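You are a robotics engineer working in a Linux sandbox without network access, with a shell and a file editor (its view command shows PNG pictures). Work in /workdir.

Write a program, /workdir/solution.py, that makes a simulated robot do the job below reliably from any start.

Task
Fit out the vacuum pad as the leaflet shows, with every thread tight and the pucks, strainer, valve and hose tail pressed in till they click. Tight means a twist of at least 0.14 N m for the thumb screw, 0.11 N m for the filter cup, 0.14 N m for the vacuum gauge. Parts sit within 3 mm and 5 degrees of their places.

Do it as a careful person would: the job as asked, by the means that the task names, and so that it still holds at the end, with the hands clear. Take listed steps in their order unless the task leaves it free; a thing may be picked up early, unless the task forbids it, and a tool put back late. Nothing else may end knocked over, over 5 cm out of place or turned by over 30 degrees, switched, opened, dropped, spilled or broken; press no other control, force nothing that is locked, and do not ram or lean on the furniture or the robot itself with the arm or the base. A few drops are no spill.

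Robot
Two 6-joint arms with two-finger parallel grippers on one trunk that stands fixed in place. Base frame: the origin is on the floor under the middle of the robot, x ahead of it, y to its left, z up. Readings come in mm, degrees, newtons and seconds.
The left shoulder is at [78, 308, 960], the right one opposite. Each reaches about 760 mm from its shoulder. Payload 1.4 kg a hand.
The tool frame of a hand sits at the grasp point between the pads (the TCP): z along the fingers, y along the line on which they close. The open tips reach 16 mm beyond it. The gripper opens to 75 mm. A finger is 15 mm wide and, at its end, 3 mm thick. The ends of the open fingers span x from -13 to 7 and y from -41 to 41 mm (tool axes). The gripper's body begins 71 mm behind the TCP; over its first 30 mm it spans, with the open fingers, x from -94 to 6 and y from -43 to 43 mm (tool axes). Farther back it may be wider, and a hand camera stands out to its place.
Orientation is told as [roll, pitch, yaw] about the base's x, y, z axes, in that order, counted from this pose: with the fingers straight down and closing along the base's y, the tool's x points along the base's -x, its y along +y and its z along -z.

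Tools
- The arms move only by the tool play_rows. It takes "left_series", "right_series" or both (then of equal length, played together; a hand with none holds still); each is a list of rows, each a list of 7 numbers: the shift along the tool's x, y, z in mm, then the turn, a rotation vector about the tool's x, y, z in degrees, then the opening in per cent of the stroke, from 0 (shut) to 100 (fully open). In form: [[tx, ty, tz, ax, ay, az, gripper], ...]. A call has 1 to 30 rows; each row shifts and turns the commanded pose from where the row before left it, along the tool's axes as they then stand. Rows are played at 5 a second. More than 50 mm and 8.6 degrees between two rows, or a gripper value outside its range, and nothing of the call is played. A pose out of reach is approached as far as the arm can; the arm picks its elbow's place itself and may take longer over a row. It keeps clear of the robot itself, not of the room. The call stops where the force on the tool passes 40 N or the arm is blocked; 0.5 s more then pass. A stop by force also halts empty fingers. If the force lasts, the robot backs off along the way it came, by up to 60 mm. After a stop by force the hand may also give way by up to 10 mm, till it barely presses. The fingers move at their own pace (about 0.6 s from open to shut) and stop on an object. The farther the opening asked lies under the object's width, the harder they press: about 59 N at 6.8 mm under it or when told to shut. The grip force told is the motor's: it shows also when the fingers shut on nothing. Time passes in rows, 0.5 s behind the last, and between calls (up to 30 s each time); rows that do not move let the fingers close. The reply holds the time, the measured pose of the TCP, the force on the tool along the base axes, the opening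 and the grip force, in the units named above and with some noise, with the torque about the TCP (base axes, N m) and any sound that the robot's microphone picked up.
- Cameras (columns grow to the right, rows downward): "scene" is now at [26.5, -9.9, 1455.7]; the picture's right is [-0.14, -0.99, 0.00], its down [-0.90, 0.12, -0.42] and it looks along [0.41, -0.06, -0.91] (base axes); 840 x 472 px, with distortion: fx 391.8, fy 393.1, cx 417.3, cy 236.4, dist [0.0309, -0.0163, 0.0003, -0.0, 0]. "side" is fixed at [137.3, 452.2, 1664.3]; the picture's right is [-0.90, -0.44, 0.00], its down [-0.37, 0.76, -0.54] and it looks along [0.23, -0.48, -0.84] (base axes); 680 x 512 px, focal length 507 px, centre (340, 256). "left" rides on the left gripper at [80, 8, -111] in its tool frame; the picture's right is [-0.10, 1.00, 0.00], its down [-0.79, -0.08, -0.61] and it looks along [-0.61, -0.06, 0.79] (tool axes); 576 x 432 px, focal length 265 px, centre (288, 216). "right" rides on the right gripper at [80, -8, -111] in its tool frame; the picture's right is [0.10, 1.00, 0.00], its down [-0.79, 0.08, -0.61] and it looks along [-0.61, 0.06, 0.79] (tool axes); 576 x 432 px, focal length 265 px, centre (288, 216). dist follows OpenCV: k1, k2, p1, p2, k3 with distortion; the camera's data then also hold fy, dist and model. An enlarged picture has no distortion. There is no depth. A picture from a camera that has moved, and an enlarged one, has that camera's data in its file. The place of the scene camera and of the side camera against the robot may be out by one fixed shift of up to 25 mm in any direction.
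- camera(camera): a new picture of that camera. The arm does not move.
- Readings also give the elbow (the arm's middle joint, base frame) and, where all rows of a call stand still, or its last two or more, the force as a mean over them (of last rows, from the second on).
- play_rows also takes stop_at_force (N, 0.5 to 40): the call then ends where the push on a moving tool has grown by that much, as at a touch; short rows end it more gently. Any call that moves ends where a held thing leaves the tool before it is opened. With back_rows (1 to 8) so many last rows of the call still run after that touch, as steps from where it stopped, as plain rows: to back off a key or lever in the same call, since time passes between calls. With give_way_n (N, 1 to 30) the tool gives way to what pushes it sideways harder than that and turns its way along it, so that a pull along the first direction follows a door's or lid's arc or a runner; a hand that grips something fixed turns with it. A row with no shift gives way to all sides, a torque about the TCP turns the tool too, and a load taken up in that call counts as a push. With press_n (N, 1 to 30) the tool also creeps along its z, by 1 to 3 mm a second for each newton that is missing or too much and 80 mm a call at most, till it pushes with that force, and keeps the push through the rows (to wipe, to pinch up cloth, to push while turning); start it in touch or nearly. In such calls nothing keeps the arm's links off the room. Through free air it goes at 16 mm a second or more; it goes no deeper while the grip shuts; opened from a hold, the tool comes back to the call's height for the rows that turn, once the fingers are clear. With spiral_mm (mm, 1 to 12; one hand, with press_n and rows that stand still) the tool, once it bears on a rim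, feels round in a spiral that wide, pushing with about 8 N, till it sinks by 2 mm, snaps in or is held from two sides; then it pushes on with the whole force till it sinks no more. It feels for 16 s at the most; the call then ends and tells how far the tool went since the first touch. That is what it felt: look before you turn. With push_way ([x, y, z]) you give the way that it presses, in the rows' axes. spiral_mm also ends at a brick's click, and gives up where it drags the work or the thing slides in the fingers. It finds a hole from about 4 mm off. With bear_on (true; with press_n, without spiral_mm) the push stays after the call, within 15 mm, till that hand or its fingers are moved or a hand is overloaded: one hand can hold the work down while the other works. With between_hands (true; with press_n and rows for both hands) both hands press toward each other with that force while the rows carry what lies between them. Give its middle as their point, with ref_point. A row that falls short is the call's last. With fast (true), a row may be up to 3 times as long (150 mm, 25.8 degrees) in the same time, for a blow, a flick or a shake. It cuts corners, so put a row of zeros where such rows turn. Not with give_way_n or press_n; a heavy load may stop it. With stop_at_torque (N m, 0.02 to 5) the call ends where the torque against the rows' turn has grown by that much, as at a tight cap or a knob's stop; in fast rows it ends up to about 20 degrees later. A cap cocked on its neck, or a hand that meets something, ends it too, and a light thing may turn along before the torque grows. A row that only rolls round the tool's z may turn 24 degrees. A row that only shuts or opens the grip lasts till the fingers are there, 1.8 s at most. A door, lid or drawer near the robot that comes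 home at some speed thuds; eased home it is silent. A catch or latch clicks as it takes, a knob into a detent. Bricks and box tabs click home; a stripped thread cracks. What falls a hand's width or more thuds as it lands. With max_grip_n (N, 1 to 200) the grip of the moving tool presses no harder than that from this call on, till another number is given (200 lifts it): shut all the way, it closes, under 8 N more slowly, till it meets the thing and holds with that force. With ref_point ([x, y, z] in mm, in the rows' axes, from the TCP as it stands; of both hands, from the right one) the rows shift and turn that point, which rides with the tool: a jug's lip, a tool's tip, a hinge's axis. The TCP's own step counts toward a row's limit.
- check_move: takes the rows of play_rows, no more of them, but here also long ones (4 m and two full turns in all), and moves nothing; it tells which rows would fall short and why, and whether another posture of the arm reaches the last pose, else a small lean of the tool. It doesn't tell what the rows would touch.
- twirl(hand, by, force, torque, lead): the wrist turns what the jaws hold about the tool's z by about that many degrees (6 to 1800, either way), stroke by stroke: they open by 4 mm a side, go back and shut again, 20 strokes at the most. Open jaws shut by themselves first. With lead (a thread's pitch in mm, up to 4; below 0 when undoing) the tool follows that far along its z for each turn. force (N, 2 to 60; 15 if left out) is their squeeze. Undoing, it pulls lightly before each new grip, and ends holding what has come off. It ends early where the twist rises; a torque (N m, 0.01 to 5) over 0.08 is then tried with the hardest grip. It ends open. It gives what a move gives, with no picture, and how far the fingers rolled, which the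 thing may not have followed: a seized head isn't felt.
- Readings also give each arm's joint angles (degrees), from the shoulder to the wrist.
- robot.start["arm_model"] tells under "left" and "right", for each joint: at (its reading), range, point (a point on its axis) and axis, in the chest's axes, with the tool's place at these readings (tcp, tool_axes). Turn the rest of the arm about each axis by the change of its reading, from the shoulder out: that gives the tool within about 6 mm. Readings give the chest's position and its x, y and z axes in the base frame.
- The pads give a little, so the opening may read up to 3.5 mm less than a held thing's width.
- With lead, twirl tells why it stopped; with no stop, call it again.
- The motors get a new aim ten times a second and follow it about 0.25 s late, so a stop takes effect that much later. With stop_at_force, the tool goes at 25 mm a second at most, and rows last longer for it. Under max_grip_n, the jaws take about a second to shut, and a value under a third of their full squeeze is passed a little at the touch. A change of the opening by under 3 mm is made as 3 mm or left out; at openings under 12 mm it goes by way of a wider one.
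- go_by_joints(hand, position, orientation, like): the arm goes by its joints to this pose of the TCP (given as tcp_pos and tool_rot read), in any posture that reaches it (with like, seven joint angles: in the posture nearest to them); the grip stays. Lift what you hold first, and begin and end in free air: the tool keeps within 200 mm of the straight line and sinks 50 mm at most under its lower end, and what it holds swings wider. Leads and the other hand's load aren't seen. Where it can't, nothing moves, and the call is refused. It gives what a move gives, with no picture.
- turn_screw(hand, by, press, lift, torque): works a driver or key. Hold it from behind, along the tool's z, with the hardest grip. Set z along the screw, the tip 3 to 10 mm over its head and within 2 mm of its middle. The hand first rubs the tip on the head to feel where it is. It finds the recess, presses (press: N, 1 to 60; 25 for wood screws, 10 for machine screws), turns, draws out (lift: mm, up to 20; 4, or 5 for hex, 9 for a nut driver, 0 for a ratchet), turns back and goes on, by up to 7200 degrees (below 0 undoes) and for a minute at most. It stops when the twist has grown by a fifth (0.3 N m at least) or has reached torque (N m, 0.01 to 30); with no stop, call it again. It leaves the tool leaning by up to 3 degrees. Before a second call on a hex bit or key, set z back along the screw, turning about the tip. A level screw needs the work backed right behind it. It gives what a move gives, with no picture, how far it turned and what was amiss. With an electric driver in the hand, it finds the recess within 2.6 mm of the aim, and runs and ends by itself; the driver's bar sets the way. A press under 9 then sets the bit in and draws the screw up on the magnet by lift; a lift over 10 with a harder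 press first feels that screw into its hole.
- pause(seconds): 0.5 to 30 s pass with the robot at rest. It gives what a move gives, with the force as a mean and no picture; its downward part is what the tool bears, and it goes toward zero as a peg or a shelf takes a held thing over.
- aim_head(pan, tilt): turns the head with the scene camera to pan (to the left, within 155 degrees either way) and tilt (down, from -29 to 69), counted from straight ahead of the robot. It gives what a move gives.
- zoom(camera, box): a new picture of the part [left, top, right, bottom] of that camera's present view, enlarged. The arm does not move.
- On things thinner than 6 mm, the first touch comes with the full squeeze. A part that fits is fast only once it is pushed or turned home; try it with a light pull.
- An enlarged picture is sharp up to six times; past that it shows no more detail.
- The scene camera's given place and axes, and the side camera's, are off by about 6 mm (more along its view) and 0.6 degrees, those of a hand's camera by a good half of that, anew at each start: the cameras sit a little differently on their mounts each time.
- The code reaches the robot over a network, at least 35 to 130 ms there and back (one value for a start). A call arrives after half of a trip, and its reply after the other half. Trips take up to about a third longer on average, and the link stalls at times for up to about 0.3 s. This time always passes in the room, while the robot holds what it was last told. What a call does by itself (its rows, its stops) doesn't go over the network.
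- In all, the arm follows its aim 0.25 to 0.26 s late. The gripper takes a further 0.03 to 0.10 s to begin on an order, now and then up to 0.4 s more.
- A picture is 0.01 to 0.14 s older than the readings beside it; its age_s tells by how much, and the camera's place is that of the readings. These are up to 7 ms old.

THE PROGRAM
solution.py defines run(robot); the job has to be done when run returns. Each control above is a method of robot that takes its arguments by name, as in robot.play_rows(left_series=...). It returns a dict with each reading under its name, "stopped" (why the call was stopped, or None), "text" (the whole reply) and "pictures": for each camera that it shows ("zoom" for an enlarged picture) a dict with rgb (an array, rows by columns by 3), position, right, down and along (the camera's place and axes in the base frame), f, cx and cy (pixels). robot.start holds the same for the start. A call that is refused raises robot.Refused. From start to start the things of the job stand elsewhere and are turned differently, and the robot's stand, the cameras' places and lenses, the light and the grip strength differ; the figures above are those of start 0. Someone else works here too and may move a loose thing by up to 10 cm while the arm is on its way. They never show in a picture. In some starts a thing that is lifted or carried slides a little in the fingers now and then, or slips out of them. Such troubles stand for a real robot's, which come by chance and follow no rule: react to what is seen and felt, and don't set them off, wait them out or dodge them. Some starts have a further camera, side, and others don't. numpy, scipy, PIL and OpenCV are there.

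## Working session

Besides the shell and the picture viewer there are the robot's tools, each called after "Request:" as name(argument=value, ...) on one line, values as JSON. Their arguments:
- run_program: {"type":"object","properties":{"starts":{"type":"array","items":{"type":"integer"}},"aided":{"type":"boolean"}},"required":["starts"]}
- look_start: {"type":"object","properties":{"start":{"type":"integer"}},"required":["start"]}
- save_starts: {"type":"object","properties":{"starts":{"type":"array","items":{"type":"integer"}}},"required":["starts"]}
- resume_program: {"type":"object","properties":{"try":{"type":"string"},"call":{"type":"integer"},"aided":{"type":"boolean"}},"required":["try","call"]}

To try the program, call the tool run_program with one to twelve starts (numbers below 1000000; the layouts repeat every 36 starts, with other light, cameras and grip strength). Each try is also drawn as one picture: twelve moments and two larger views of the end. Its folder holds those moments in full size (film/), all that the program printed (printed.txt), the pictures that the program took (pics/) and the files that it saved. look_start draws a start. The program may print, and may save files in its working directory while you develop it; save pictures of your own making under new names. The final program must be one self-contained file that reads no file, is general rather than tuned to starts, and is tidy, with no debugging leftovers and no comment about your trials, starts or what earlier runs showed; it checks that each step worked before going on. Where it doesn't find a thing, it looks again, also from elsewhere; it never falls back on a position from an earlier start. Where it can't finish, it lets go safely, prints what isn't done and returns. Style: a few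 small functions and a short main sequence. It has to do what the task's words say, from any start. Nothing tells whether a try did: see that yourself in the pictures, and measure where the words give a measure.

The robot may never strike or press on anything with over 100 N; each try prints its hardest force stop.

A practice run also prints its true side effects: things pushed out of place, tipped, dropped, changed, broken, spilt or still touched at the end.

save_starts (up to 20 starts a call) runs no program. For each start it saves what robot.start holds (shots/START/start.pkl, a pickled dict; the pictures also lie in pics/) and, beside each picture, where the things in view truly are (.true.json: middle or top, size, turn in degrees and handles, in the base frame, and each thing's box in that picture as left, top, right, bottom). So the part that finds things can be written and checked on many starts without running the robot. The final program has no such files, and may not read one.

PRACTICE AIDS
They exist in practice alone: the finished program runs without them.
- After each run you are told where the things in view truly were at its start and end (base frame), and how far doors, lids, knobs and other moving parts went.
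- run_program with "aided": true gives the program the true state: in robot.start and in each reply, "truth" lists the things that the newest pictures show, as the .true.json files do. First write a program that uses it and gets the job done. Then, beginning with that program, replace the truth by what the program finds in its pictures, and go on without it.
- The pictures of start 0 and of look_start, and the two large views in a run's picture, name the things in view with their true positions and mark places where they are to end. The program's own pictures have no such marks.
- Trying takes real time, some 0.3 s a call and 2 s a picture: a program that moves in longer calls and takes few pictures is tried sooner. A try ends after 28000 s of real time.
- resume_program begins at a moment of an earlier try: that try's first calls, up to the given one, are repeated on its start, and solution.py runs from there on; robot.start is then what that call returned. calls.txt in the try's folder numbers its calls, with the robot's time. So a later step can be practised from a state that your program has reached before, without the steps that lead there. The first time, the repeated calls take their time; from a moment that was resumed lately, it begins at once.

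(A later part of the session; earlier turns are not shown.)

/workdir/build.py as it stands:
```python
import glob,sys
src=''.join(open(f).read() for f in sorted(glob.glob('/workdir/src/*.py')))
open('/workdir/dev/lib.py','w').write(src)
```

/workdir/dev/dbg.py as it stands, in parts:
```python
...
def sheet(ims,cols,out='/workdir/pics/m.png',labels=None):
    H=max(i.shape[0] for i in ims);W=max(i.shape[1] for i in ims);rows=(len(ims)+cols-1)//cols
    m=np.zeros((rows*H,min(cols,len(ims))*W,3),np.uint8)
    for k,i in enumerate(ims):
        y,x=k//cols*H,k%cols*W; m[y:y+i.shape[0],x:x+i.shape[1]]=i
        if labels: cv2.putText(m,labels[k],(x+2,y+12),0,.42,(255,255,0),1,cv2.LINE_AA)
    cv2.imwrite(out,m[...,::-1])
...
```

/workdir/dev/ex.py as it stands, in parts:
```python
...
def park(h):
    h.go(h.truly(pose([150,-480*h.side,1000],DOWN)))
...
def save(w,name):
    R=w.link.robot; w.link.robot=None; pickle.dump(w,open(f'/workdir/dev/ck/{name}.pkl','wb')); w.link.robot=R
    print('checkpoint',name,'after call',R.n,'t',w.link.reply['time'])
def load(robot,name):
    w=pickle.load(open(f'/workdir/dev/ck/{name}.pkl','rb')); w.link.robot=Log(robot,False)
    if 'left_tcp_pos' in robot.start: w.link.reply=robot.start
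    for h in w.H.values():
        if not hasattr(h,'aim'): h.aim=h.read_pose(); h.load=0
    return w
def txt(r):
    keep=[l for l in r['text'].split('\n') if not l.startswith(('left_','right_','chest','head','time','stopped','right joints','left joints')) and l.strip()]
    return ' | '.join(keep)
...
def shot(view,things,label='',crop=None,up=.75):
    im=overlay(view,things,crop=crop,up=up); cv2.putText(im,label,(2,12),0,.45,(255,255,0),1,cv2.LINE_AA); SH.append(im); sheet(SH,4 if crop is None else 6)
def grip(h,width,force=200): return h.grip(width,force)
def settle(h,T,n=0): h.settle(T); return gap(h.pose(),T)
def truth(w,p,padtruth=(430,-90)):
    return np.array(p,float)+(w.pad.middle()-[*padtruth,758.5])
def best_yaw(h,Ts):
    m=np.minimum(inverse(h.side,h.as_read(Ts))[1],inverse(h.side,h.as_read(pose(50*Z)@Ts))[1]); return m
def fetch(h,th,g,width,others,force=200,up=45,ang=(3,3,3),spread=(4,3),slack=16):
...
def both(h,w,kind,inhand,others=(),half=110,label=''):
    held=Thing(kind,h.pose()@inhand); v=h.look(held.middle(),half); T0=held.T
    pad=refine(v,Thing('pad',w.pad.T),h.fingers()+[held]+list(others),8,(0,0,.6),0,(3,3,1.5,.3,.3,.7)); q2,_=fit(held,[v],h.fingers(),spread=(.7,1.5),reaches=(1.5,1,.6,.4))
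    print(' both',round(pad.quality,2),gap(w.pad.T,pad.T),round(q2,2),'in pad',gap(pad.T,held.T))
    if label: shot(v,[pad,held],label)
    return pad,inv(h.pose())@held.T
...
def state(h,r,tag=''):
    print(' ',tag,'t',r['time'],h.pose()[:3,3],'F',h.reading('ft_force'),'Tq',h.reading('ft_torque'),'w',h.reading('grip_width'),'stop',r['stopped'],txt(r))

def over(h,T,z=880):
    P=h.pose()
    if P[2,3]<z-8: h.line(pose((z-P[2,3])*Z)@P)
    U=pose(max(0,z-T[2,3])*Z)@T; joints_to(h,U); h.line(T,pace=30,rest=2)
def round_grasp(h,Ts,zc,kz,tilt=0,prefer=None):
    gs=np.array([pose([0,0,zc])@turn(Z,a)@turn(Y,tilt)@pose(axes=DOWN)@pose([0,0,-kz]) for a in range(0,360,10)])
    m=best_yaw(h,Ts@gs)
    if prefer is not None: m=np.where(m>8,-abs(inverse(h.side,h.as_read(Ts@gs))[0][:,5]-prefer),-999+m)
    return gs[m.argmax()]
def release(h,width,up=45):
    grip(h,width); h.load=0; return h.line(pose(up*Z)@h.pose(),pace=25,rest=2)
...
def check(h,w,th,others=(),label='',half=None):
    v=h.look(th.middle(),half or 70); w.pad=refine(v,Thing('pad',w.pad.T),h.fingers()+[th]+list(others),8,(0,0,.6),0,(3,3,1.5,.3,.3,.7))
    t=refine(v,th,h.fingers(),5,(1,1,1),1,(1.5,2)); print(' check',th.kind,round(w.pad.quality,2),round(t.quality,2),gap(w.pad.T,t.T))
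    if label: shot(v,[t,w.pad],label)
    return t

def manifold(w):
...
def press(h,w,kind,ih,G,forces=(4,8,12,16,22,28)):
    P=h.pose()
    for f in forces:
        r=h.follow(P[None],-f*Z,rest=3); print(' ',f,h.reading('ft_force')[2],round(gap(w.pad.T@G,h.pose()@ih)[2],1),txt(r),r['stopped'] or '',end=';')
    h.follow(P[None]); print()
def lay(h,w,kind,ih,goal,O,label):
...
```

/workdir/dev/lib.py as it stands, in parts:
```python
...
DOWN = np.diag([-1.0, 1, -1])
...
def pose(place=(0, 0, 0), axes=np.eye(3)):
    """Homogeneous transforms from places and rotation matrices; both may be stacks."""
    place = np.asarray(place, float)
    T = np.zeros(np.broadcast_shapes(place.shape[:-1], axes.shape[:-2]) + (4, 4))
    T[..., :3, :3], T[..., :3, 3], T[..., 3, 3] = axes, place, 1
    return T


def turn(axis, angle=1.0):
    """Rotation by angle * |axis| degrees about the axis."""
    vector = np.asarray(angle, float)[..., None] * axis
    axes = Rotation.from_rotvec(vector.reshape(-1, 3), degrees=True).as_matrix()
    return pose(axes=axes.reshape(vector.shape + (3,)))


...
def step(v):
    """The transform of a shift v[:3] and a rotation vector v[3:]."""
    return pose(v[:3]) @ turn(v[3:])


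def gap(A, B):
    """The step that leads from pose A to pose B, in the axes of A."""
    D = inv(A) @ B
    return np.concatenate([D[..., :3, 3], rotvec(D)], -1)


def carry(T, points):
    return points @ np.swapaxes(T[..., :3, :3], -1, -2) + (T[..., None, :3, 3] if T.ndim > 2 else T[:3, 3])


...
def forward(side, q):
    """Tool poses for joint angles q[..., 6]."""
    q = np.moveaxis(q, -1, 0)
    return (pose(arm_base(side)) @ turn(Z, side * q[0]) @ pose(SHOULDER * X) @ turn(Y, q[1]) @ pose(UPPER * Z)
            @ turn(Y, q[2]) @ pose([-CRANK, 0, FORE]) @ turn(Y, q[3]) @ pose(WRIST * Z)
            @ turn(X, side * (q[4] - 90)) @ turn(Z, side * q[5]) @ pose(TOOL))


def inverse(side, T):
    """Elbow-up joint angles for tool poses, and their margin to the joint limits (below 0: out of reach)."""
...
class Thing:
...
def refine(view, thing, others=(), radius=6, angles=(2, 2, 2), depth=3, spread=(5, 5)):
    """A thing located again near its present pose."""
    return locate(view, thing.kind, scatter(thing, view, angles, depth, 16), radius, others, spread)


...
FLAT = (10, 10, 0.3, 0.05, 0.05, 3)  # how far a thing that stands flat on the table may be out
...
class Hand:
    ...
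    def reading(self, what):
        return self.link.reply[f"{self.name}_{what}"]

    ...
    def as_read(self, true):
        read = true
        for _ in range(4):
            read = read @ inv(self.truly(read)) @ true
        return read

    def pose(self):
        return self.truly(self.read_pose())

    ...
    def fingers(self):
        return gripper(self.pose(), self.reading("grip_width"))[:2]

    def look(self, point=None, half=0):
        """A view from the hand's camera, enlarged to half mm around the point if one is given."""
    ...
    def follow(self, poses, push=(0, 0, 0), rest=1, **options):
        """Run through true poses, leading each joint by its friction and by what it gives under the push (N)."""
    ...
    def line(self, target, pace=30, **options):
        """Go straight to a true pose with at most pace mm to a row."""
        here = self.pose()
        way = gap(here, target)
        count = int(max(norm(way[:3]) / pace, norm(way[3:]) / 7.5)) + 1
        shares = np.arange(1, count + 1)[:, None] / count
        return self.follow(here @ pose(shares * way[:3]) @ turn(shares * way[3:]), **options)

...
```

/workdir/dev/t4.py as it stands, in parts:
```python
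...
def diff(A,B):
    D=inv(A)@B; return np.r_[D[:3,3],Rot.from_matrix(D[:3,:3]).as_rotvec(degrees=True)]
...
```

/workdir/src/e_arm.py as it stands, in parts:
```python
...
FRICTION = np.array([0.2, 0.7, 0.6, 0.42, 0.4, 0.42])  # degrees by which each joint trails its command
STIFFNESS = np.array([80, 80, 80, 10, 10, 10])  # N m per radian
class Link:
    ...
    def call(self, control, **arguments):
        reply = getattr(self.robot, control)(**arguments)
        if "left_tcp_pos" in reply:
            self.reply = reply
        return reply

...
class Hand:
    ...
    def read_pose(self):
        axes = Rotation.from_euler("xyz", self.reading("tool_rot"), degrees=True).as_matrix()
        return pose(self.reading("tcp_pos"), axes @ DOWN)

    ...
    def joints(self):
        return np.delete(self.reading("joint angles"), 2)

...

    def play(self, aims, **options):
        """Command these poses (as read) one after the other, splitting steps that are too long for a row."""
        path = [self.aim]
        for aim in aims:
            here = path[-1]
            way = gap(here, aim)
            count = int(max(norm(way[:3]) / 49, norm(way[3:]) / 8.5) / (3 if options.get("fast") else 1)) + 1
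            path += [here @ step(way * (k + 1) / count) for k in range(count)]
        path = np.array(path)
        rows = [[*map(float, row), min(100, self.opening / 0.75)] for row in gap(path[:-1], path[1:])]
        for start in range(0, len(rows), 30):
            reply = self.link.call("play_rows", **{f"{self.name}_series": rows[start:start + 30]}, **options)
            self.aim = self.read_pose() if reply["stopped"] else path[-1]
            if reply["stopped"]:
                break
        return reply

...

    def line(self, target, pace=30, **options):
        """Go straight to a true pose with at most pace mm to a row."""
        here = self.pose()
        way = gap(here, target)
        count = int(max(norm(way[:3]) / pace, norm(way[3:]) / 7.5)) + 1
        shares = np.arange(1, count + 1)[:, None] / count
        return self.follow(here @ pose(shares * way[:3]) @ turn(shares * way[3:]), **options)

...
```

Request:
resume_program(try="014_start8", call=67)

```text
start 8: the program ran to its end; ended at 766 s after 370 calls; force stops 2, the hardest at 40 N; side effects: none; picture: runs/026_start8/film.png
truly, at the start (base frame, mm): vacuum pad middle [430.0, -90.0, 758.0], turned -90.0 degrees; long seal strip middle [429.0, 278.0, 764.0], turned -91.0 degrees; long seal strip middle [460.0, 236.0, 764.0], turned -90.0 degrees; short seal strip middle [460.0, 192.0, 764.0], turned -90.0 degrees; short seal strip middle [460.0, 148.0, 764.0], turned -90.0 degrees; wooden fence middle [460.0, 100.0, 770.0], turned 0.0 degrees; manifold block middle [509.0, -434.0, 778.0], turned -122.0 degrees; filter cartridge middle [382.0, -326.0, 770.0], turned -160.0 degrees; thumb screw middle [320.0, -400.0, 767.0], turned -90.0 degrees; thumb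 screw middle [320.0, -455.0, 767.0], turned -90.0 degrees; bronze strainer middle [320.0, -345.0, 758.0], turned -90.0 degrees; support puck middle [351.0, 319.0, 748.0], turned -167.0 degrees; support puck middle [398.0, 368.0, 748.0], turned -178.0 degrees; support puck middle [276.0, 77.0, 750.0], turned 90.0 degrees; support puck middle [253.0, 189.0, 748.0], turned 16.0 degrees; filter cup middle [428.0, -261.0, 778.0], turned 77.0 degrees
truly, at the end (base frame, mm): vacuum pad middle [430.0, -90.0, 758.0], turned -90.0 degrees; long seal strip middle [429.0, 278.0, 764.0], turned -91.0 degrees; long seal strip middle [460.0, 236.0, 764.0], turned -90.0 degrees; short seal strip middle [460.0, 192.0, 764.0], turned -90.0 degrees; short seal strip middle [460.0, 148.0, 764.0], turned -90.0 degrees; wooden fence middle [460.0, 100.0, 770.0], turned 0.0 degrees; manifold block middle [509.0, -434.0, 778.0], turned -122.0 degrees; filter cartridge middle [382.0, -326.0, 770.0], turned -160.0 degrees; thumb screw middle [320.0, -400.0, 767.0], turned -90.0 degrees; thumb screw middle [320.0, -455.0, 767.0], turned -90.0 degrees; bronze strainer middle [320.0, -345.0, 758.0], turned -90.0 degrees; support puck middle [351.0, 319.0, 748.0], turned -167.0 degrees; support puck middle [363.0, -15.0, 784.0], turned 114.0 degrees; support puck middle [276.0, 77.0, 750.0], turned 90.0 degrees; support puck middle [253.0, 189.0, 748.0], turned 16.0 degrees; filter cup middle [428.0, -261.0, 778.0], turned 77.0 degrees
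seen puck 0.89 [-1.88  4.62  1.75] 0.9
 grip 18.5 held 0.92 [-0.67 -0.12  0.88  0.09 -1.87  0.02] 
 both 0.75 [ 0.01  1.71 -0.92  0.06 -0.25  0.16] 0.96 in pad [-38.53  25.15  21.45  -0.27  -0.22 -60.22]
ih [-0.19  0.07 13.79] [ 0.04  0.01 -1.  ]
checkpoint s8p after call 18 t 83.2
 both 0.74 [-1.24 -1.2   1.44 -0.05  0.06 -0.14] 0.52 in pad [-38.85  29.12  15.44   0.34   0.79 -59.77]
 both 0.71 [ 0.46  0.03  0.12 -0.06  0.12 -0.04] 0.17 in pad [-46.88  23.72  24.66  -3.58 -12.1  -59.19]
 both 0.71 [ 0.09 -0.16 -0.11 -0.07  0.12 -0.05] 0.22 in pad [-46.24  23.29  29.75  -4.27 -12.52 -59.2 ]
24 [-8.   -5.07  1.12]
  4 1.2 5.1 stops so far: 2, the hardest at 40 N ;  8 3.8 3.9 stops so far: 2, the hardest at 40 N ;  12 9.1 3.0 stops so far: 2, the hardest at 40 N ;  16 14.7 2.1 stops so far: 2, the hardest at 40 N ;  22 22.8 0.9 stops so far: 2, the hardest at 40 N ;  28 30.0 -3.0 stops so far: 2, the hardest at 40 N ;
 check puck 0.69 0.21 [-41.85  26.67  -0.46  -0.02  -0.08 -60.59]
```

```bash
cd /workdir && python3 -c "
import pickle,numpy as np
np.set_printoptions(precision=1,suppress=True,linewidth=200)
D=pickle.load(open('runs/026_start8/D.pkl','rb'))
P=np.array(D['peck']); print(P[:70,[0,1,2,3,4,7]].reshape(-1,12))
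print(np.array(D['tilt'])[:8])
"
```

```text
[[ 0.7 -1.2  3.3 -4.5  0.9  4.2 -2.3 -2.4 -2.8 -0.3  0.5  6.3]
 [ 1.6  2.1  0.2  2.5  0.4  3.3  0.5  1.1  0.5  1.3  0.5  6.2]
 [ 0.2  2.2 -1.5  3.4  0.3  3.5  1.6 -2.5  5.1 -5.6  0.7  6.3]
 [ 1.8 -2.3  3.5 -4.   0.5  4.7  1.1 -1.6 -1.1  0.2 -6.1  2. ]
 [ 1.8  0.2  0.4  0.2 -6.3  3.7 -1.  -0.4 -1.5 -0.9 -6.3  3. ]
 [-2.4 -1.9 -1.9 -1.2 -6.2  2.4  0.9  0.7 -0.5  0.4 -6.2  2.6]
 [ 0.6 -0.6 -1.4 -0.4 -5.6  0.1  2.5  2.4  0.6  0.9 -3.5  1.2]
 [ 0.9  0.8 -0.2  0.5 -4.2  0.7  0.9 -0.6  1.9 -2.3  0.6  5.5]
 [-1.8  1.1 -2.3  2.4  0.5  4.7  0.1 -0.9  1.5 -1.3  0.2  5.5]
 [-0.1  1.9 -0.8  2.6  0.3  4.1  2.2 -0.7  4.  -2.2  0.5  3.8]
 [ 0.4 -0.9 -2.7  2.6  0.1  5.3  0.5 -0.8  0.3  0.  -0.7  3.8]
 [-0.5  2.  -1.4  1.7  0.1  4.9 -1.4  0.6 -1.8  1.   0.2  3.4]
 [-2.1  1.7 -2.3  2.   0.   4.5  1.4 -1.3  5.3 -4.4  0.4  4.8]
 [ 1.9 -2.2  2.2 -2.6  0.2  4.7 -0.8 -1.7 -2.3  0.8  0.   2.6]
 [-0.2  1.5 -1.1  2.3  0.1  4.  -1.3 -2.2  1.  -3.   0.   3.6]
 [-0.5 -1.5 -1.2 -0.4 -4.8  0.7 -2.   0.4 -2.3  0.1 -0.4  3.8]
 [-1.   0.9 -0.7  0.4 -0.7  3.5 -1.5  2.2 -2.2  2.7 -0.1  5.7]
 [-0.7 -2.   1.5 -2.8 -0.   5.2  0.6  2.1 -1.   2.3  0.   4.2]
 [-0.3  2.3 -1.9  2.6 -0.2  5.2 -0.  -0.4  0.5  0.2 -1.2  5.4]
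 [ 0.6  2.5  0.6  0.2 -1.4  6.   2.2 -0.2 -0.5  1.  -5.6  0.6]
 [ 1.3 -0.   1.6 -0.6 -0.1  5.4  0.1  1.4 -1.5  2.7 -0.4  3.3]
 [-0.4  1.2  1.2 -0.8 -0.2  5.5  1.1  2.2  0.9  1.2 -0.9  4.5]
 [-1.9  1.1 -2.4  1.6 -0.   4.1  2.1  2.3  2.4  1.4 -0.2  5.6]
 [-2.4  1.8 -4.3  5.3 -0.3  5.5  2.4  2.3  2.1  3.3 -0.3  3.7]
 [-1.8  2.4 -4.4  6.2 -0.3  3.5  1.9  1.6  3.4 -0.  -0.3  5.2]
 [-0.1 -1.3  1.5 -0.8 -0.6  4.9  1.5  2.1  2.2  1.1 -0.4  4.7]
 [-1.2  0.2 -3.3  3.4 -0.3  4.9 -0.3  2.2 -2.   4.7 -0.5  5.6]
 [-2.3  1.2 -1.9  2.5 -0.4  6.3  0.6 -2.4  2.6 -3.8 -0.2  5.2]
 [ 1.1 -2.4  2.2 -3.6 -0.5  5.5  1.3  0.1  0.2  0.5 -1.3  4.4]
 [ 2.1 -2.2  2.4 -2.4 -0.6  5.5  1.7 -2.2  1.6 -2.8 -0.4  3.6]
 [-0.8 -0.3 -1.   0.1 -5.8  1.5  2.3  0.3  2.8 -1.9 -0.7  6.1]
 [-1.2 -1.3 -2.  -0.2 -5.2  0.9  1.9 -1.4  1.6 -1.9 -0.7  5.1]
 [-1.9 -1.1 -3.2  1.  -0.8  3.4  0.4  0.3  1.2 -1.6 -0.9  4.7]
 [ 1.5  0.3 -0.2  0.6 -5.3  0.7 -1.1 -0.4 -1.5 -0.5 -4.8  1.2]
 [ 1.6  0.6  2.2 -1.4 -0.9  5.5  2.3 -0.7  2.6 -2.3 -0.8  3.8]]
[[  0.3   0.5 305.4  14.    3.1  -2.5  -0.6  28.4 -29.7   2.6   6.5 -12.6  -8.4   3.6  -8.4  -5.1]
 [ -1.8  -0.5 327.6  20.   12.1 -17.3   0.7  22.  -25.5   2.7   7.8 -17.5   3.8  -2.9  -8.   -0.6]
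 [ -2.3   1.6 149.5  14.   -6.1  -4.3   3.7 -15.6   4.3  -2.3 -15.8   1.8  -3.3  -4.3  -5.4  -1.6]
 [  1.6  -2.5 131.4  20.   -2.3  -6.6   3.6 -11.1   1.5  -1.6  -9.   -0.4  -3.4  -0.1  -7.6  -0.3]
 [ -2.1   0.8  98.6  14.   -6.   -7.    4.3 -10.2   8.9  -1.9  -8.2   5.8  -2.6  -3.4  -5.7  -0.7]
 [  1.    2.2  45.7  20.   -2.2  -6.1   2.5   6.9   2.6   1.3   5.5   0.4  -4.5   0.2  -3.6  -0.1]
 [  1.8  -2.2 137.1  14.   -2.9  -7.8   3.7 -14.2   4.1  -3.1 -12.   -1.4  -2.3  -0.3 -10.3   0.4]
 [ -0.4  -0.1 351.5  20.   -0.3  -7.1   4.5  14.3  -9.2   3.2   7.3  -8.6  -0.7  -3.2  -5.8  -0.4]]
```

View /workdir/pics/m.png

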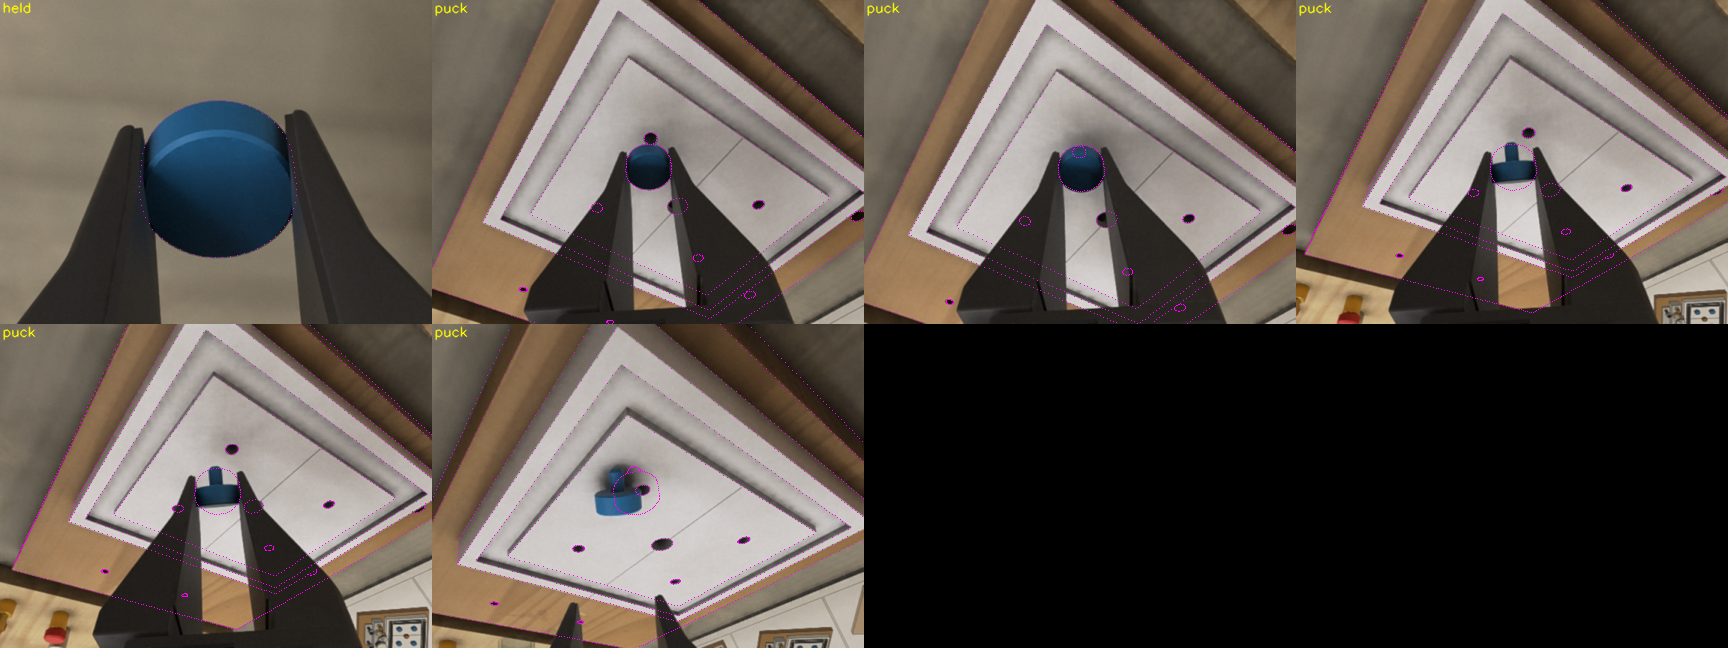

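```bash
cd /workdir && cat >> dev/ex.py <<'EOF'

def peck(h,w,kind,ih,goal,tip,others,sym=range(0,360,10),prefer=0,label=''):
    g=inv(ih); Ts=np.array([goal@turn(Z,a)@g for a in sym]); q,m=inverse(h.side,h.as_read(w.pad.T@Ts)); m2=best_yaw(h,w.pad.T@Ts)
    k=np.where(m2>8,-abs(q[:,5]-prefer),-999+m2).argmax(); G=goal@turn(Z,sym[k]); rng=np.random.default_rng(1)
    at=lambda x,y,z: w.pad.T@pose([x,y,z])@G@inv(ih); e=lambda: carry(inv(w.pad.T)@h.pose()@ih,-tip*Z)-goal[:3,3]
    over(h,at(0,0,tip+10))
    for n in range(24):
        if n%6==0:
            h.line(at(0,0,tip+8)); w.pad,ih=both(h,w,kind,ih,others,80,label); h.line(at(0,0,tip+4))
        o=rng.normal(size=2)*min(1.3,.25*n)
        h.follow(np.array([at(*o,tip+4)]*2+[at(*o,tip+1),at(*o,tip-2),at(*o,tip-5)]),rest=1); print('   peck',o,e(),h.reading('ft_force')[2])
        if e()[2]<-3: break
    return ih,G
def drag(h,w,dx,y=-25):
    T=w.pad.T@pose([-85.5,y,-3.5])@turn(Z,90)@pose(axes=DOWN)@pose([0,0,-16])
    if best_yaw(h,T)<best_yaw(h,T@turn(Z,180)): T=T@turn(Z,180)
    grip(h,17); over(h,pose(25*Z)@T); h.settle(pose(7*Z)@T); h.line(T,2,push=-2*Z); state(h,grip(h,0,40),'grip'); P=h.pose()
    for f in (2,4,6,8,10):
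        r=h.follow(P[None],-f*X,rest=2); print(f,h.pose()[:3,3]-P[:3,3],h.reading('ft_force'))
        if h.pose()[0,3]<P[0,3]-4: break
    r=h.line(pose(-dx*X)@P,6,push=-f*X); state(h,r,'dragged'); print(gap(P,h.pose())); D=h.pose()[:3,3]-P[:3,3]; h.line(h.pose()); release(h,17,80)
    v=h.look(); old=w.pad.T; w.pad=refine(v,Thing('pad',pose(D*[1,1,0])@w.pad.T),h.fingers(),20,(0,0,10),0,FLAT); w.pad=refine(v,w.pad,h.fingers(),5,(0,0,1),0,FLAT); print('pad',w.pad.quality,gap(old,w.pad.T)); shot(v,[w.pad],'drag')
EOF
cat > solution.py <<'EOF'
import sys; sys.path.insert(0,'/workdir/dev')
from ex import *
@safe
def run(robot):
    w=load(robot,'s8'); h=w.H['left']; O=[]
    t=Thing('puck',pose([*truth(w,[398,368,0])[:2],w.z0+9])); g=round_grasp(h,t.T,4.5,12.5,prefer=0); ih=fetch(h,t,g,20,[],ang=(1,1,0),spread=(3,3,1,.5,.5,.1))
    ih,G=peck(h,w,'puck',ih,pose([-38,27,0]),9,O); h.line(w.pad.T@G@pose(2*Z)@inv(ih),2); press(h,w,'puck',ih,G); release(h,28); O.append(check(h,w,Thing('puck',w.pad.T@G),O,'puck'))
    drag(h,w,70); O=[]
    t=Thing('fence',pose([*truth(w,[460+70,100,0])[:2],w.z0+18])); t.T[:2,3]=w.B[0].T[:2,3]+[0,-92]; gs=np.array([pose([0,0,28])@turn(Z,a)@pose(axes=DOWN)@pose([0,0,-6]) for a in (0,180)])
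    ih=fetch(h,t,gs[best_yaw(h,t.T@gs).argmax()],16,[],ang=(1,1,2),spread=(3,3,1,.5,.5,3))
    print([best_yaw(h,w.pad.T@pose([114,0,-17])@turn(Z,a)@inv(ih)) for a in (90,270)])
    ih,G=peck(h,w,'fence',ih,pose([114,0,-17]),12,O,sym=[90,270],label='fence'); h.line(w.pad.T@G@pose(2*Z)@inv(ih),2); press(h,w,'fence',ih,G,(2,4,8,12,18)); release(h,26); check(h,w,Thing('fence',w.pad.T@G),O,'fence')
    for xy,goal in (([0,-44],pose([-75,0,1.5])@turn(Z,90)),([0,0],pose([75,0,1.5])@turn(Z,-90))):
        t=Thing('short strip',pose([*(w.B[0].T[:2,3]+xy),w.z0+24.5])); gs=np.array([pose([0,0,3])@turn(Z,a)@pose(axes=DOWN)@pose([0,0,-13.5]) for a in (0,180)])
        ih=fetch(h,t,gs[best_yaw(h,t.T@gs).argmax()],12,[],ang=(1,1,2),spread=(3,3,1,.5,.5,3),slack=14)
        O.append(lay(h,w,'short strip',ih,goal,O,'strip'))
    park(h); h=w.H['right']
    t=Thing('strainer',w.B[1].T@pose([-110,25,18+1])); g=round_grasp(h,t.T,4,13,prefer=0); ih=fetch(h,t,g,19,[],ang=(1,1,0),spread=(3,3,1,.5,.5,.1))
    ih,G=peck(h,w,'strainer',ih,pose([0,0,0]),9,O); h.line(w.pad.T@G@pose(2*Z)@inv(ih),2); press(h,w,'strainer',ih,G); release(h,28); O.append(check(h,w,Thing('strainer',w.pad.T@G),O,'strainer')); park(h)
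EOF
```

```text
(no output)
```

Request:
resume_program(try="014_start8", call=67)

```text
start 8: the program ran to its end; ended at 137 s after 65 calls; force stops 0; side effects: none; picture: runs/027_start8/film.png
truly, at the start (base frame, mm): vacuum pad middle [430.0, -90.0, 758.0], turned -90.0 degrees; long seal strip middle [429.0, 278.0, 764.0], turned -91.0 degrees; long seal strip middle [460.0, 236.0, 764.0], turned -90.0 degrees; short seal strip middle [460.0, 192.0, 764.0], turned -90.0 degrees; short seal strip middle [460.0, 148.0, 764.0], turned -90.0 degrees; wooden fence middle [460.0, 100.0, 770.0], turned 0.0 degrees; manifold block middle [509.0, -434.0, 778.0], turned -122.0 degrees; filter cartridge middle [382.0, -326.0, 770.0], turned -160.0 degrees; thumb screw middle [320.0, -400.0, 767.0], turned -90.0 degrees; thumb screw middle [320.0, -455.0, 767.0], turned -90.0 degrees; bronze strainer middle [320.0, -345.0, 758.0], turned -90.0 degrees; support puck middle [351.0, 319.0, 748.0], turned -167.0 degrees; support puck middle [398.0, 368.0, 748.0], turned -178.0 degrees; support puck middle [276.0, 77.0, 750.0], turned 90.0 degrees; support puck middle [253.0, 189.0, 748.0], turned 16.0 degrees; filter cup middle [428.0, -261.0, 778.0], turned 77.0 degrees
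truly, at the end (base frame, mm): vacuum pad middle [375.0, -93.0, 758.0], turned -89.0 degrees; long seal strip middle [429.0, 278.0, 764.0], turned -91.0 degrees; long seal strip middle [460.0, 236.0, 764.0], turned -90.0 degrees; short seal strip middle [460.0, 192.0, 764.0], turned -90.0 degrees; short seal strip middle [460.0, 148.0, 764.0], turned -90.0 degrees; wooden fence middle [456.0, 123.0, 771.0], turned 0.0 degrees; manifold block middle [509.0, -434.0, 778.0], turned -122.0 degrees; filter cartridge middle [382.0, -326.0, 770.0], turned -160.0 degrees; thumb screw middle [320.0, -400.0, 767.0], turned -90.0 degrees; thumb screw middle [320.0, -455.0, 767.0], turned -90.0 degrees; bronze strainer middle [320.0, -345.0, 758.0], turned -90.0 degrees; support puck middle [351.0, 319.0, 748.0], turned -167.0 degrees; support puck middle [322.0, -18.0, 777.0], turned 122.0 degrees; support puck middle [276.0, 77.0, 750.0], turned 90.0 degrees; support puck middle [253.0, 189.0, 748.0], turned 16.0 degrees; filter cup middle [428.0, -261.0, 778.0], turned 77.0 degrees
seen puck 0.9 [-1.85  4.26  1.81] 0.9
 grip 18.5 held 1.0 [-0.72 -0.03  0.98  0.16 -1.66  0.  ] 
 both 0.7 [ 0.03 -0.18 -0.89  0.24 -0.29  0.18] 0.98 in pad [-37.72  26.95  16.5   -0.39  -0.06 -60.14]
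   peck [0. 0.] [-0.86  0.77 -4.27] 0.9
  4 2.5 2.1  ;  8 7.0 1.3  ;  12 10.6 0.5  ;  16 11.9 -0.3  ;  22 19.1 -2.1 heard: snap ;  28 23.2 -2.8  ;
 check puck 0.71 0.89 [-37.33  26.2   -1.09   0.25   1.18 -58.93]
  grip t 111.6 [323.61 -87.9  790.71] F [0.7, 0.3, 4.0] Tq [-0.03, 0.02, -0.02] w 7.6 stop None 
2 [-2.48 -0.23  0.39] [1.0, 1.5, 0.1]
4 [-2.98 -0.33  0.39] [2.5, -0.4, 1.3]
6 [-3.77 -0.45  0.49] [4.5, -1.4, 1.7]
8 [-4.37 -0.65  0.28] [5.6, -0.9, 0.5]
  dragged t 119.3 [266.87 -92.6  791.89] F [10.7, -4.1, 0.6] Tq [0.03, -0.13, 0.0] w 7.8 stop None 
[ -4.61 -56.74  -1.51  -3.02  -1.2   -0.45]
pad 0.7152003068428161 [-55.69  -4.38  -0.36   0.08   0.11   0.82]
seen fence 0.66 [13.96  2.2  -0.55] 1.1
 grip 15.4 held 0.53 [-0.43  0.08  0.06  0.12  0.33  0.15] 
[np.float64(-14.762017288543376), np.float64(-38.21732872104067)]
refused go_by_joints it found no way there; nothing moved
ERR Refused('it found no way there; nothing moved') [('solution.py', 12, 'run'), ('ex.py', 188, 'peck'), ('ex.py', 104, 'over'), ('ex.py', 33, 'joints_to'), ('lib.py', 669, 'go')]
```

```bash
cd /workdir && python3 - <<'EOF'
s=open('src/e_arm.py').read()
a=s.index('    def play(self, aims'); b=s.index('    def line(self')
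s=s[:a]+'''    def play(self, aims, openings=None, **options):
        """Command these poses (as read) one after the other, splitting steps that are too long for a row."""
        path, widths = [self.aim], []
        for aim, self.opening in zip(aims, [self.opening] * len(aims) if openings is None else openings):
            here = path[-1]
            way = gap(here, aim)
            count = int(max(norm(way[:3]) / 49, norm(way[3:]) / 8.5) / (3 if options.get("fast") else 1)) + 1
            path += [here @ step(way * (k + 1) / count) for k in range(count)]
            widths += [min(100, self.opening / 0.75)] * count
        path = np.array(path)
        rows = np.column_stack([gap(path[:-1], path[1:]), widths]).round(4).tolist()
        for start in range(0, len(rows), 30):
            reply = self.link.call("play_rows", **{f"{self.name}_series": rows[start:start + 30]}, **options)
            self.aim = self.read_pose() if reply["stopped"] else path[-1]
            if reply["stopped"]:
                break
        return reply

    def lead(self, poses, push=(0, 0, 0)):
        """Commands for true poses that lead each joint by its friction and by what it gives under the push (N)."""
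        reads = self.as_read(poses)
        q = inverse(self.side, reads)[0]
        motion = np.diff(np.vstack([self.joints(), q]), axis=0)
        for k in range(1, len(q)):
            motion[k] += 0.6 * motion[k - 1]
        tips = forward(self.side, q[:, None] + np.vstack([np.zeros(6), np.eye(6) * 0.01]))[..., :3, 3]
        levers = (tips[:, 1:] - tips[:, :1]) / np.radians(0.01) / 1000
        ahead = FRICTION * np.clip(motion / 0.25, -1, 1)
        ahead += np.degrees((levers * (push + self.load * Z)[..., None, :]).sum(-1) / STIFFNESS)
        return forward(self.side, q + ahead) @ inv(forward(self.side, q)) @ reads

    def follow(self, poses, push=(0, 0, 0), rest=1, **options):
        aims = self.lead(poses, push)
        return self.play(np.concatenate([aims] + [aims[-1:]] * rest), **options)

'''+s[b:]
open('src/e_arm.py','w').write(s)
EOF
python3 build.py; cat >> dev/ex.py <<'EOF'

def strokes(h,w,P,c,span,width,force,count,torque,depth):
    # P: tool pose at the start of a stroke
    n=int(span/20)+1; T=lambda a: pose(c)@turn(Z,a)@pose(-c)@P
    for k in range(count):
        a0=gap(P,h.pose())[5]; a0=a0+360*(a0<-30); m=int(a0/24)+1
        back=T(-a0*(1-np.arange(1,m+1)/m)); fwd=T(-span*np.arange(1,n+1)/n)
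        A=h.lead(np.concatenate([back,fwd]),np.array([[0,0,0]]*m+[[0,0,-2.5]]*n)); here=h.aim
        h.play(np.concatenate([[here],A[:m]]),[width+9]*(m+1),fast=True); e0=gap(P,h.pose())
        r=h.play(np.concatenate([A[m-1:m],A[m:]]),[0]*(n+1),fast=True,max_grip_n=force,stop_at_torque=torque)
        a=gap(P,h.pose())[5]%360; print('  ',k,r['time'],e0[:3],round(a),h.reading('grip_width'),h.reading('ft_torque')[2],round(depth(),1),txt(r),r['stopped'] or '')
        if r['stopped']: return True
def torque_test(h,w,P,c,width,levels):
    T=lambda a: pose(c)@turn(Z,a)@pose(-c)@P
    h.line(h.pose(),rest=0); grip(h,width+9); a0=gap(P,h.pose())[5]%360; h.follow(T(-a0*np.linspace(.9,0,10)),fast=True); h.settle(P); grip(h,0,200); h.play([h.aim]*2)
    for tq in levels:
        a0=gap(P,h.pose())[5]; A=h.aim
        r=h.play(A@turn(Z,np.arange(1,26)*1.5),stop_at_torque=tq); a1=gap(P,h.pose())[5]; t1=h.reading('ft_torque')[2]; r2=h.play([h.aim]*4)
        print('  tq',tq,round(a0,1),round(a1,1),t1,'|',round(gap(P,h.pose())[5],1),h.reading('ft_torque')[2],h.reading('grip_width'),txt(r),(r['stopped'] or '')[:60],txt(r2))
        if a1>150 or a1<-20: break
    h.line(h.pose(),rest=0); release(h,width+9)
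def start_pose(h,w,Tpart,zc,kz,j7):
    gs=np.array([pose([0,0,zc])@turn(Z,a)@pose(axes=DOWN)@pose([0,0,-kz]) for a in range(0,360,5)]); q,m=inverse(h.side,h.as_read(Tpart@gs))
    return Tpart@gs[np.where(m>3,abs(q[:,5]-j7),999).argmin()]
EOF
cat > solution.py <<'EOF'
import sys; sys.path.insert(0,'/workdir/dev')
from ex import *
@safe
def run(robot):
    w=load(robot,'s8'); h=w.H['right']; manifold(w); O=[w.man]
    t=Thing('screw',w.B[1].T@pose([-110,-30,18])); g=round_grasp(h,t.T,26,10,prefer=0); ih=fetch(h,t,g,22,[],ang=(1,1,0),spread=(3,3,1,.5,.5,.1))
    goal=pose([-40,-145,-11]); ih,G=peck(h,w,'screw',ih,goal,14,O); h.line(w.pad.T@G@pose(3*Z)@inv(ih),3,push=-2*Z); print(gap(w.pad.T@G,h.pose()@ih))
    S=w.pad.T@goal; P=start_pose(h,w,S,26+2,10,-100); dz=lambda: h.pose()[2,3]-P[2,3]
    strokes(h,w,P,S[:3,3],200,22,15,18,.12,dz); save(w,'s8s')
    torque_test(h,w,pose(-2*Z)@P,S[:3,3],22,(.05,.1,.15,.2,.25,.3,.4,.5,.6,.8,1,1.3))
EOF
```

```text
(no output)
```

Request:
resume_program(try="014_start8", call=67)

```text
start 8: the program ran to its end; ended at 272 s after 105 calls; force stops 0; side effects: none; picture: runs/028_start8/film.png
truly, at the start (base frame, mm): vacuum pad middle [430.0, -90.0, 758.0], turned -90.0 degrees; long seal strip middle [429.0, 278.0, 764.0], turned -91.0 degrees; long seal strip middle [460.0, 236.0, 764.0], turned -90.0 degrees; short seal strip middle [460.0, 192.0, 764.0], turned -90.0 degrees; short seal strip middle [460.0, 148.0, 764.0], turned -90.0 degrees; wooden fence middle [460.0, 100.0, 770.0], turned 0.0 degrees; manifold block middle [509.0, -434.0, 778.0], turned -122.0 degrees; filter cartridge middle [382.0, -326.0, 770.0], turned -160.0 degrees; thumb screw middle [320.0, -400.0, 767.0],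 turned -90.0 degrees; thumb screw middle [320.0, -455.0, 767.0], turned -90.0 degrees; bronze strainer middle [320.0, -345.0, 758.0], turned -90.0 degrees; support puck middle [351.0, 319.0, 748.0], turned -167.0 degrees; support puck middle [398.0, 368.0, 748.0], turned -178.0 degrees; support puck middle [276.0, 77.0, 750.0], turned 90.0 degrees; support puck middle [253.0, 189.0, 748.0], turned 16.0 degrees; filter cup middle [428.0, -261.0, 778.0], turned 77.0 degrees
truly, at the end (base frame, mm): vacuum pad middle [430.0, -90.0, 758.0], turned -90.0 degrees; long seal strip middle [429.0, 278.0, 764.0], turned -91.0 degrees; long seal strip middle [460.0, 236.0, 764.0], turned -90.0 degrees; short seal strip middle [460.0, 192.0, 764.0], turned -90.0 degrees; short seal strip middle [460.0, 148.0, 764.0], turned -90.0 degrees; wooden fence middle [460.0, 100.0, 770.0], turned 0.0 degrees; manifold block middle [416.0, -153.0, 780.0], turned -90.0 degrees; filter cartridge middle [382.0, -326.0, 770.0], turned -160.0 degrees; thumb screw middle [375.0, -187.0, 775.0], turned -128.0 degrees; thumb screw middle [320.0, -455.0, 767.0], turned -90.0 degrees; bronze strainer middle [320.0, -345.0, 758.0], turned -90.0 degrees; support puck middle [351.0, 319.0, 748.0], turned -167.0 degrees; support puck middle [398.0, 368.0, 748.0], turned -178.0 degrees; support puck middle [276.0, 77.0, 750.0], turned 90.0 degrees; support puck middle [253.0, 189.0, 748.0], turned 16.0 degrees; filter cup middle [428.0, -261.0, 778.0], turned 77.0 degrees
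seen manifold 0.68 [-0.14 -1.33  0.69] 0.9
 grip 35.8 held 0.67 [-0.41 -0.21  0.16 -0.49  0.16 -0.08] 
 both 0.59 [ 0.87 -0.94  0.31 -0.09 -0.18 -0.17] 0.69 in pad [   1.43 -124.69   -4.54    0.26   -0.31    0.18]
[   0.81 -117.54  -17.18   -1.23   -0.14   -0.2 ] [-1.4, -4.6, -2.2]
[  -0.77 -107.04  -17.55    0.05   -0.02   -0.18] [-2.4, -1.7, -2.8]
 check manifold 0.61 0.67 [   0.31 -110.07  -17.7     0.05   -0.15   -0.34]
seen screw 0.69 [ 0.82 -1.22 -1.55] 0.7
 grip 20.7 held 0.69 [-0.49  0.09  0.75  0.05  0.98  0.04] 
 both 0.65 [-0.14 -0.62 -0.63 -0.05 -0.04  0.03] 0.73 in pad [ -40.16 -144.82   11.68   -0.07    0.23   39.92]
   peck [0. 0.] [ 0.05 -0.83 -6.35] 0.2
[ 0.5  -0.72  3.27 -0.2  -0.29  0.12]
   0 129.0 [0.25 0.76 1.08] 199 21.3 0.06 -1.6  
   1 136.3 [ 0.19  0.84 -0.02] 199 21.0 0.04 -1.9  
   2 143.7 [-1.07  0.43  1.48] 200 21.0 0.03 -0.9  
   3 151.4 [-2.16  0.15  0.39] 200 21.0 -0.01 -1.0  
   4 158.7 [-2.92  1.22  1.67] 200 21.0 0.01 -1.7  
   5 166.3 [-1.58  1.05  0.47] 200 21.0 0.05 -1.1  
   6 173.3 [-0.88  1.63  0.27] 200 21.0 0.04 -0.7  
   7 180.8 [-2.25  1.52 -0.34] 200 21.0 0.09 -0.2  
   8 188.0 [-1.63  1.25 -0.03] 200 21.0 0.01 -0.6  
   9 195.5 [-2.23  1.67 -0.63] 200 21.0 0.02 -0.0  
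   10 202.5 [-2.67  1.55 -0.74] 169 21.0 -0.13 -0.1  stopped in row 11 (right hand): the torque grew by the amount asked; the commanded pose is now the measured one
checkpoint s8s after call 74 t 202.5
  tq 0.05 -0.8 -0.3 -0.03 | -0.3 -0.02 20.4  stopped in row 2 (right hand): the torque grew by the amount 
  tq 0.1 -0.3 0.1 -0.02 | 0.1 0.01 20.4  stopped in row 3 (right hand): the torque grew by the amount 
  tq 0.15 0.1 2.8 -0.02 | 2.9 0.0 20.4  stopped in row 4 (right hand): the torque grew by the amount 
  tq 0.2 2.9 7.5 -0.06 | 7.5 0.0 20.4  stopped in row 5 (right hand): the torque grew by the amount 
  tq 0.25 7.5 12.9 -0.04 | 12.9 0.0 20.4  stopped in row 6 (right hand): the torque grew by the amount 
  tq 0.3 12.9 18.8 -0.03 | 18.8 0.0 20.4  stopped in row 7 (right hand): the torque grew by the amount 
  tq 0.4 18.8 44.3 -0.06 | 44.3 -0.03 20.2  stopped in row 21 (right hand): the torque grew by the amoun 
  tq 0.5 44.3 57.2 -0.04 | 57.2 0.04 20.2  stopped in row 13 (right hand): the torque grew by the amoun 
  tq 0.6 57.2 91.1 0.45 | 92.1 0.27 20.2   
  tq 0.8 92.1 127.9 0.42 | 129.3 0.29 20.4   
  tq 1 129.3 166.3 0.38 | 167.0 0.27 20.4
```

```bash
cd /workdir
cat dev/u7.py; ls -la dev/sv*.pkl | head -3; python3 - <<'EOF'
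import sys; sys.path.insert(0,'dev')
from ex import *
ims=[]
for s in range(12):
    d=pickle.load(open(f'dev/sv{s}.pkl','rb'))
    v=d[0]; ims.append(cv2.resize(np.clip(v.rgb,0,255).astype(np.uint8),(620,330),interpolation=cv2.INTER_AREA))
print(len(d),v.size)
sheet(ims,3,labels=[str(s) for s in range(12)])
EOF
```

```text
import sys,pickle,time; sys.path.insert(0,'/workdir/dev')
from lib import *
from dbg import *
np.set_printoptions(precision=1,suppress=True,linewidth=200)
ims=[];lab=[]
for s in map(int,sys.argv[1:]):
    st,log=pickle.load(open(f'runs/008_start{s}/log.pkl','rb'))
    v,T,truth=pickle.load(open(f'dev/sv{s}.pkl','rb'))
    L=about(v.eye,swing(T[:3,2],Z)); v=View(v.rgb,L@v.C,v.focal,v.centre,v.white); pad=Thing('pad',L@T); z0=pad.T[2,3]-37
    t0=time.time(); m=pad.middle()*[1,1,0]+z0*Z
    B=[find_fixture(v,k+' board',m-285*SIDES[k]*Y,[pad]) for k in SIDES]
    o=view_of([r for n,k,r in log if n=='camera'][0]['pictures']['scene'],v.C); o.white=v.white
    mid=(B[0].T[:3,3]+B[1].T[:3,3])/2
    lf=find_fixture(o,'leaflet',mid+165*X,[pad])
    print(s,[round(b.quality,2).item() for b in B+[lf]],B[0].T[:3,3]-B[1].T[:3,3],lf.T[:3,3]-mid,rotvec(lf.T),round(time.time()-t0,1))
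    known=[pad]+B
    P=v.on_level(np.mgrid[:v.size[0],:v.size[1]].T,z0+10)
    free=(P[...,0]>185)&(abs(P[...,0]-mid[0])<260)&(abs(P[...,1]-mid[1])<540)&(P[...,0]>mid[0]-195)&~cover(v,[lf],8)
    level=lambda p:z0+(18 if any((abs(carry(inv(b.T),p)[:2])<[140,115]).all() for b in B) else 0)
    for kind,(n,_,_) in STOCK.items():
        for i in range(n):
            th=find_part(v,kind,known,free,level)
            if th is None: print('none',kind); ims.append(np.zeros((5,5,3),np.uint8)); lab.append('none'); continue
            known.append(th); free&=~cover(v,[th],3)
            ims.append(overlay(v,[th],crop=(th.middle(),th.shape.radius+4),up=100)); lab.append('%.2f %d %d'%(th.quality,angle_between(th.T[:3,2],Z),th.middle()[2]-z0))
    print(round(time.time()-t0,1))
sheet(ims,18,labels=lab)
-rw-r--r-- 1 agent agent 18304176 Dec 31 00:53 dev/sv0.pkl
-rw-r--r-- 1 agent agent 16893696 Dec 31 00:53 dev/sv1.pkl
-rw-r--r-- 1 agent agent 16160376 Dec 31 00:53 dev/sv10.pkl
3 [2145  720]
```

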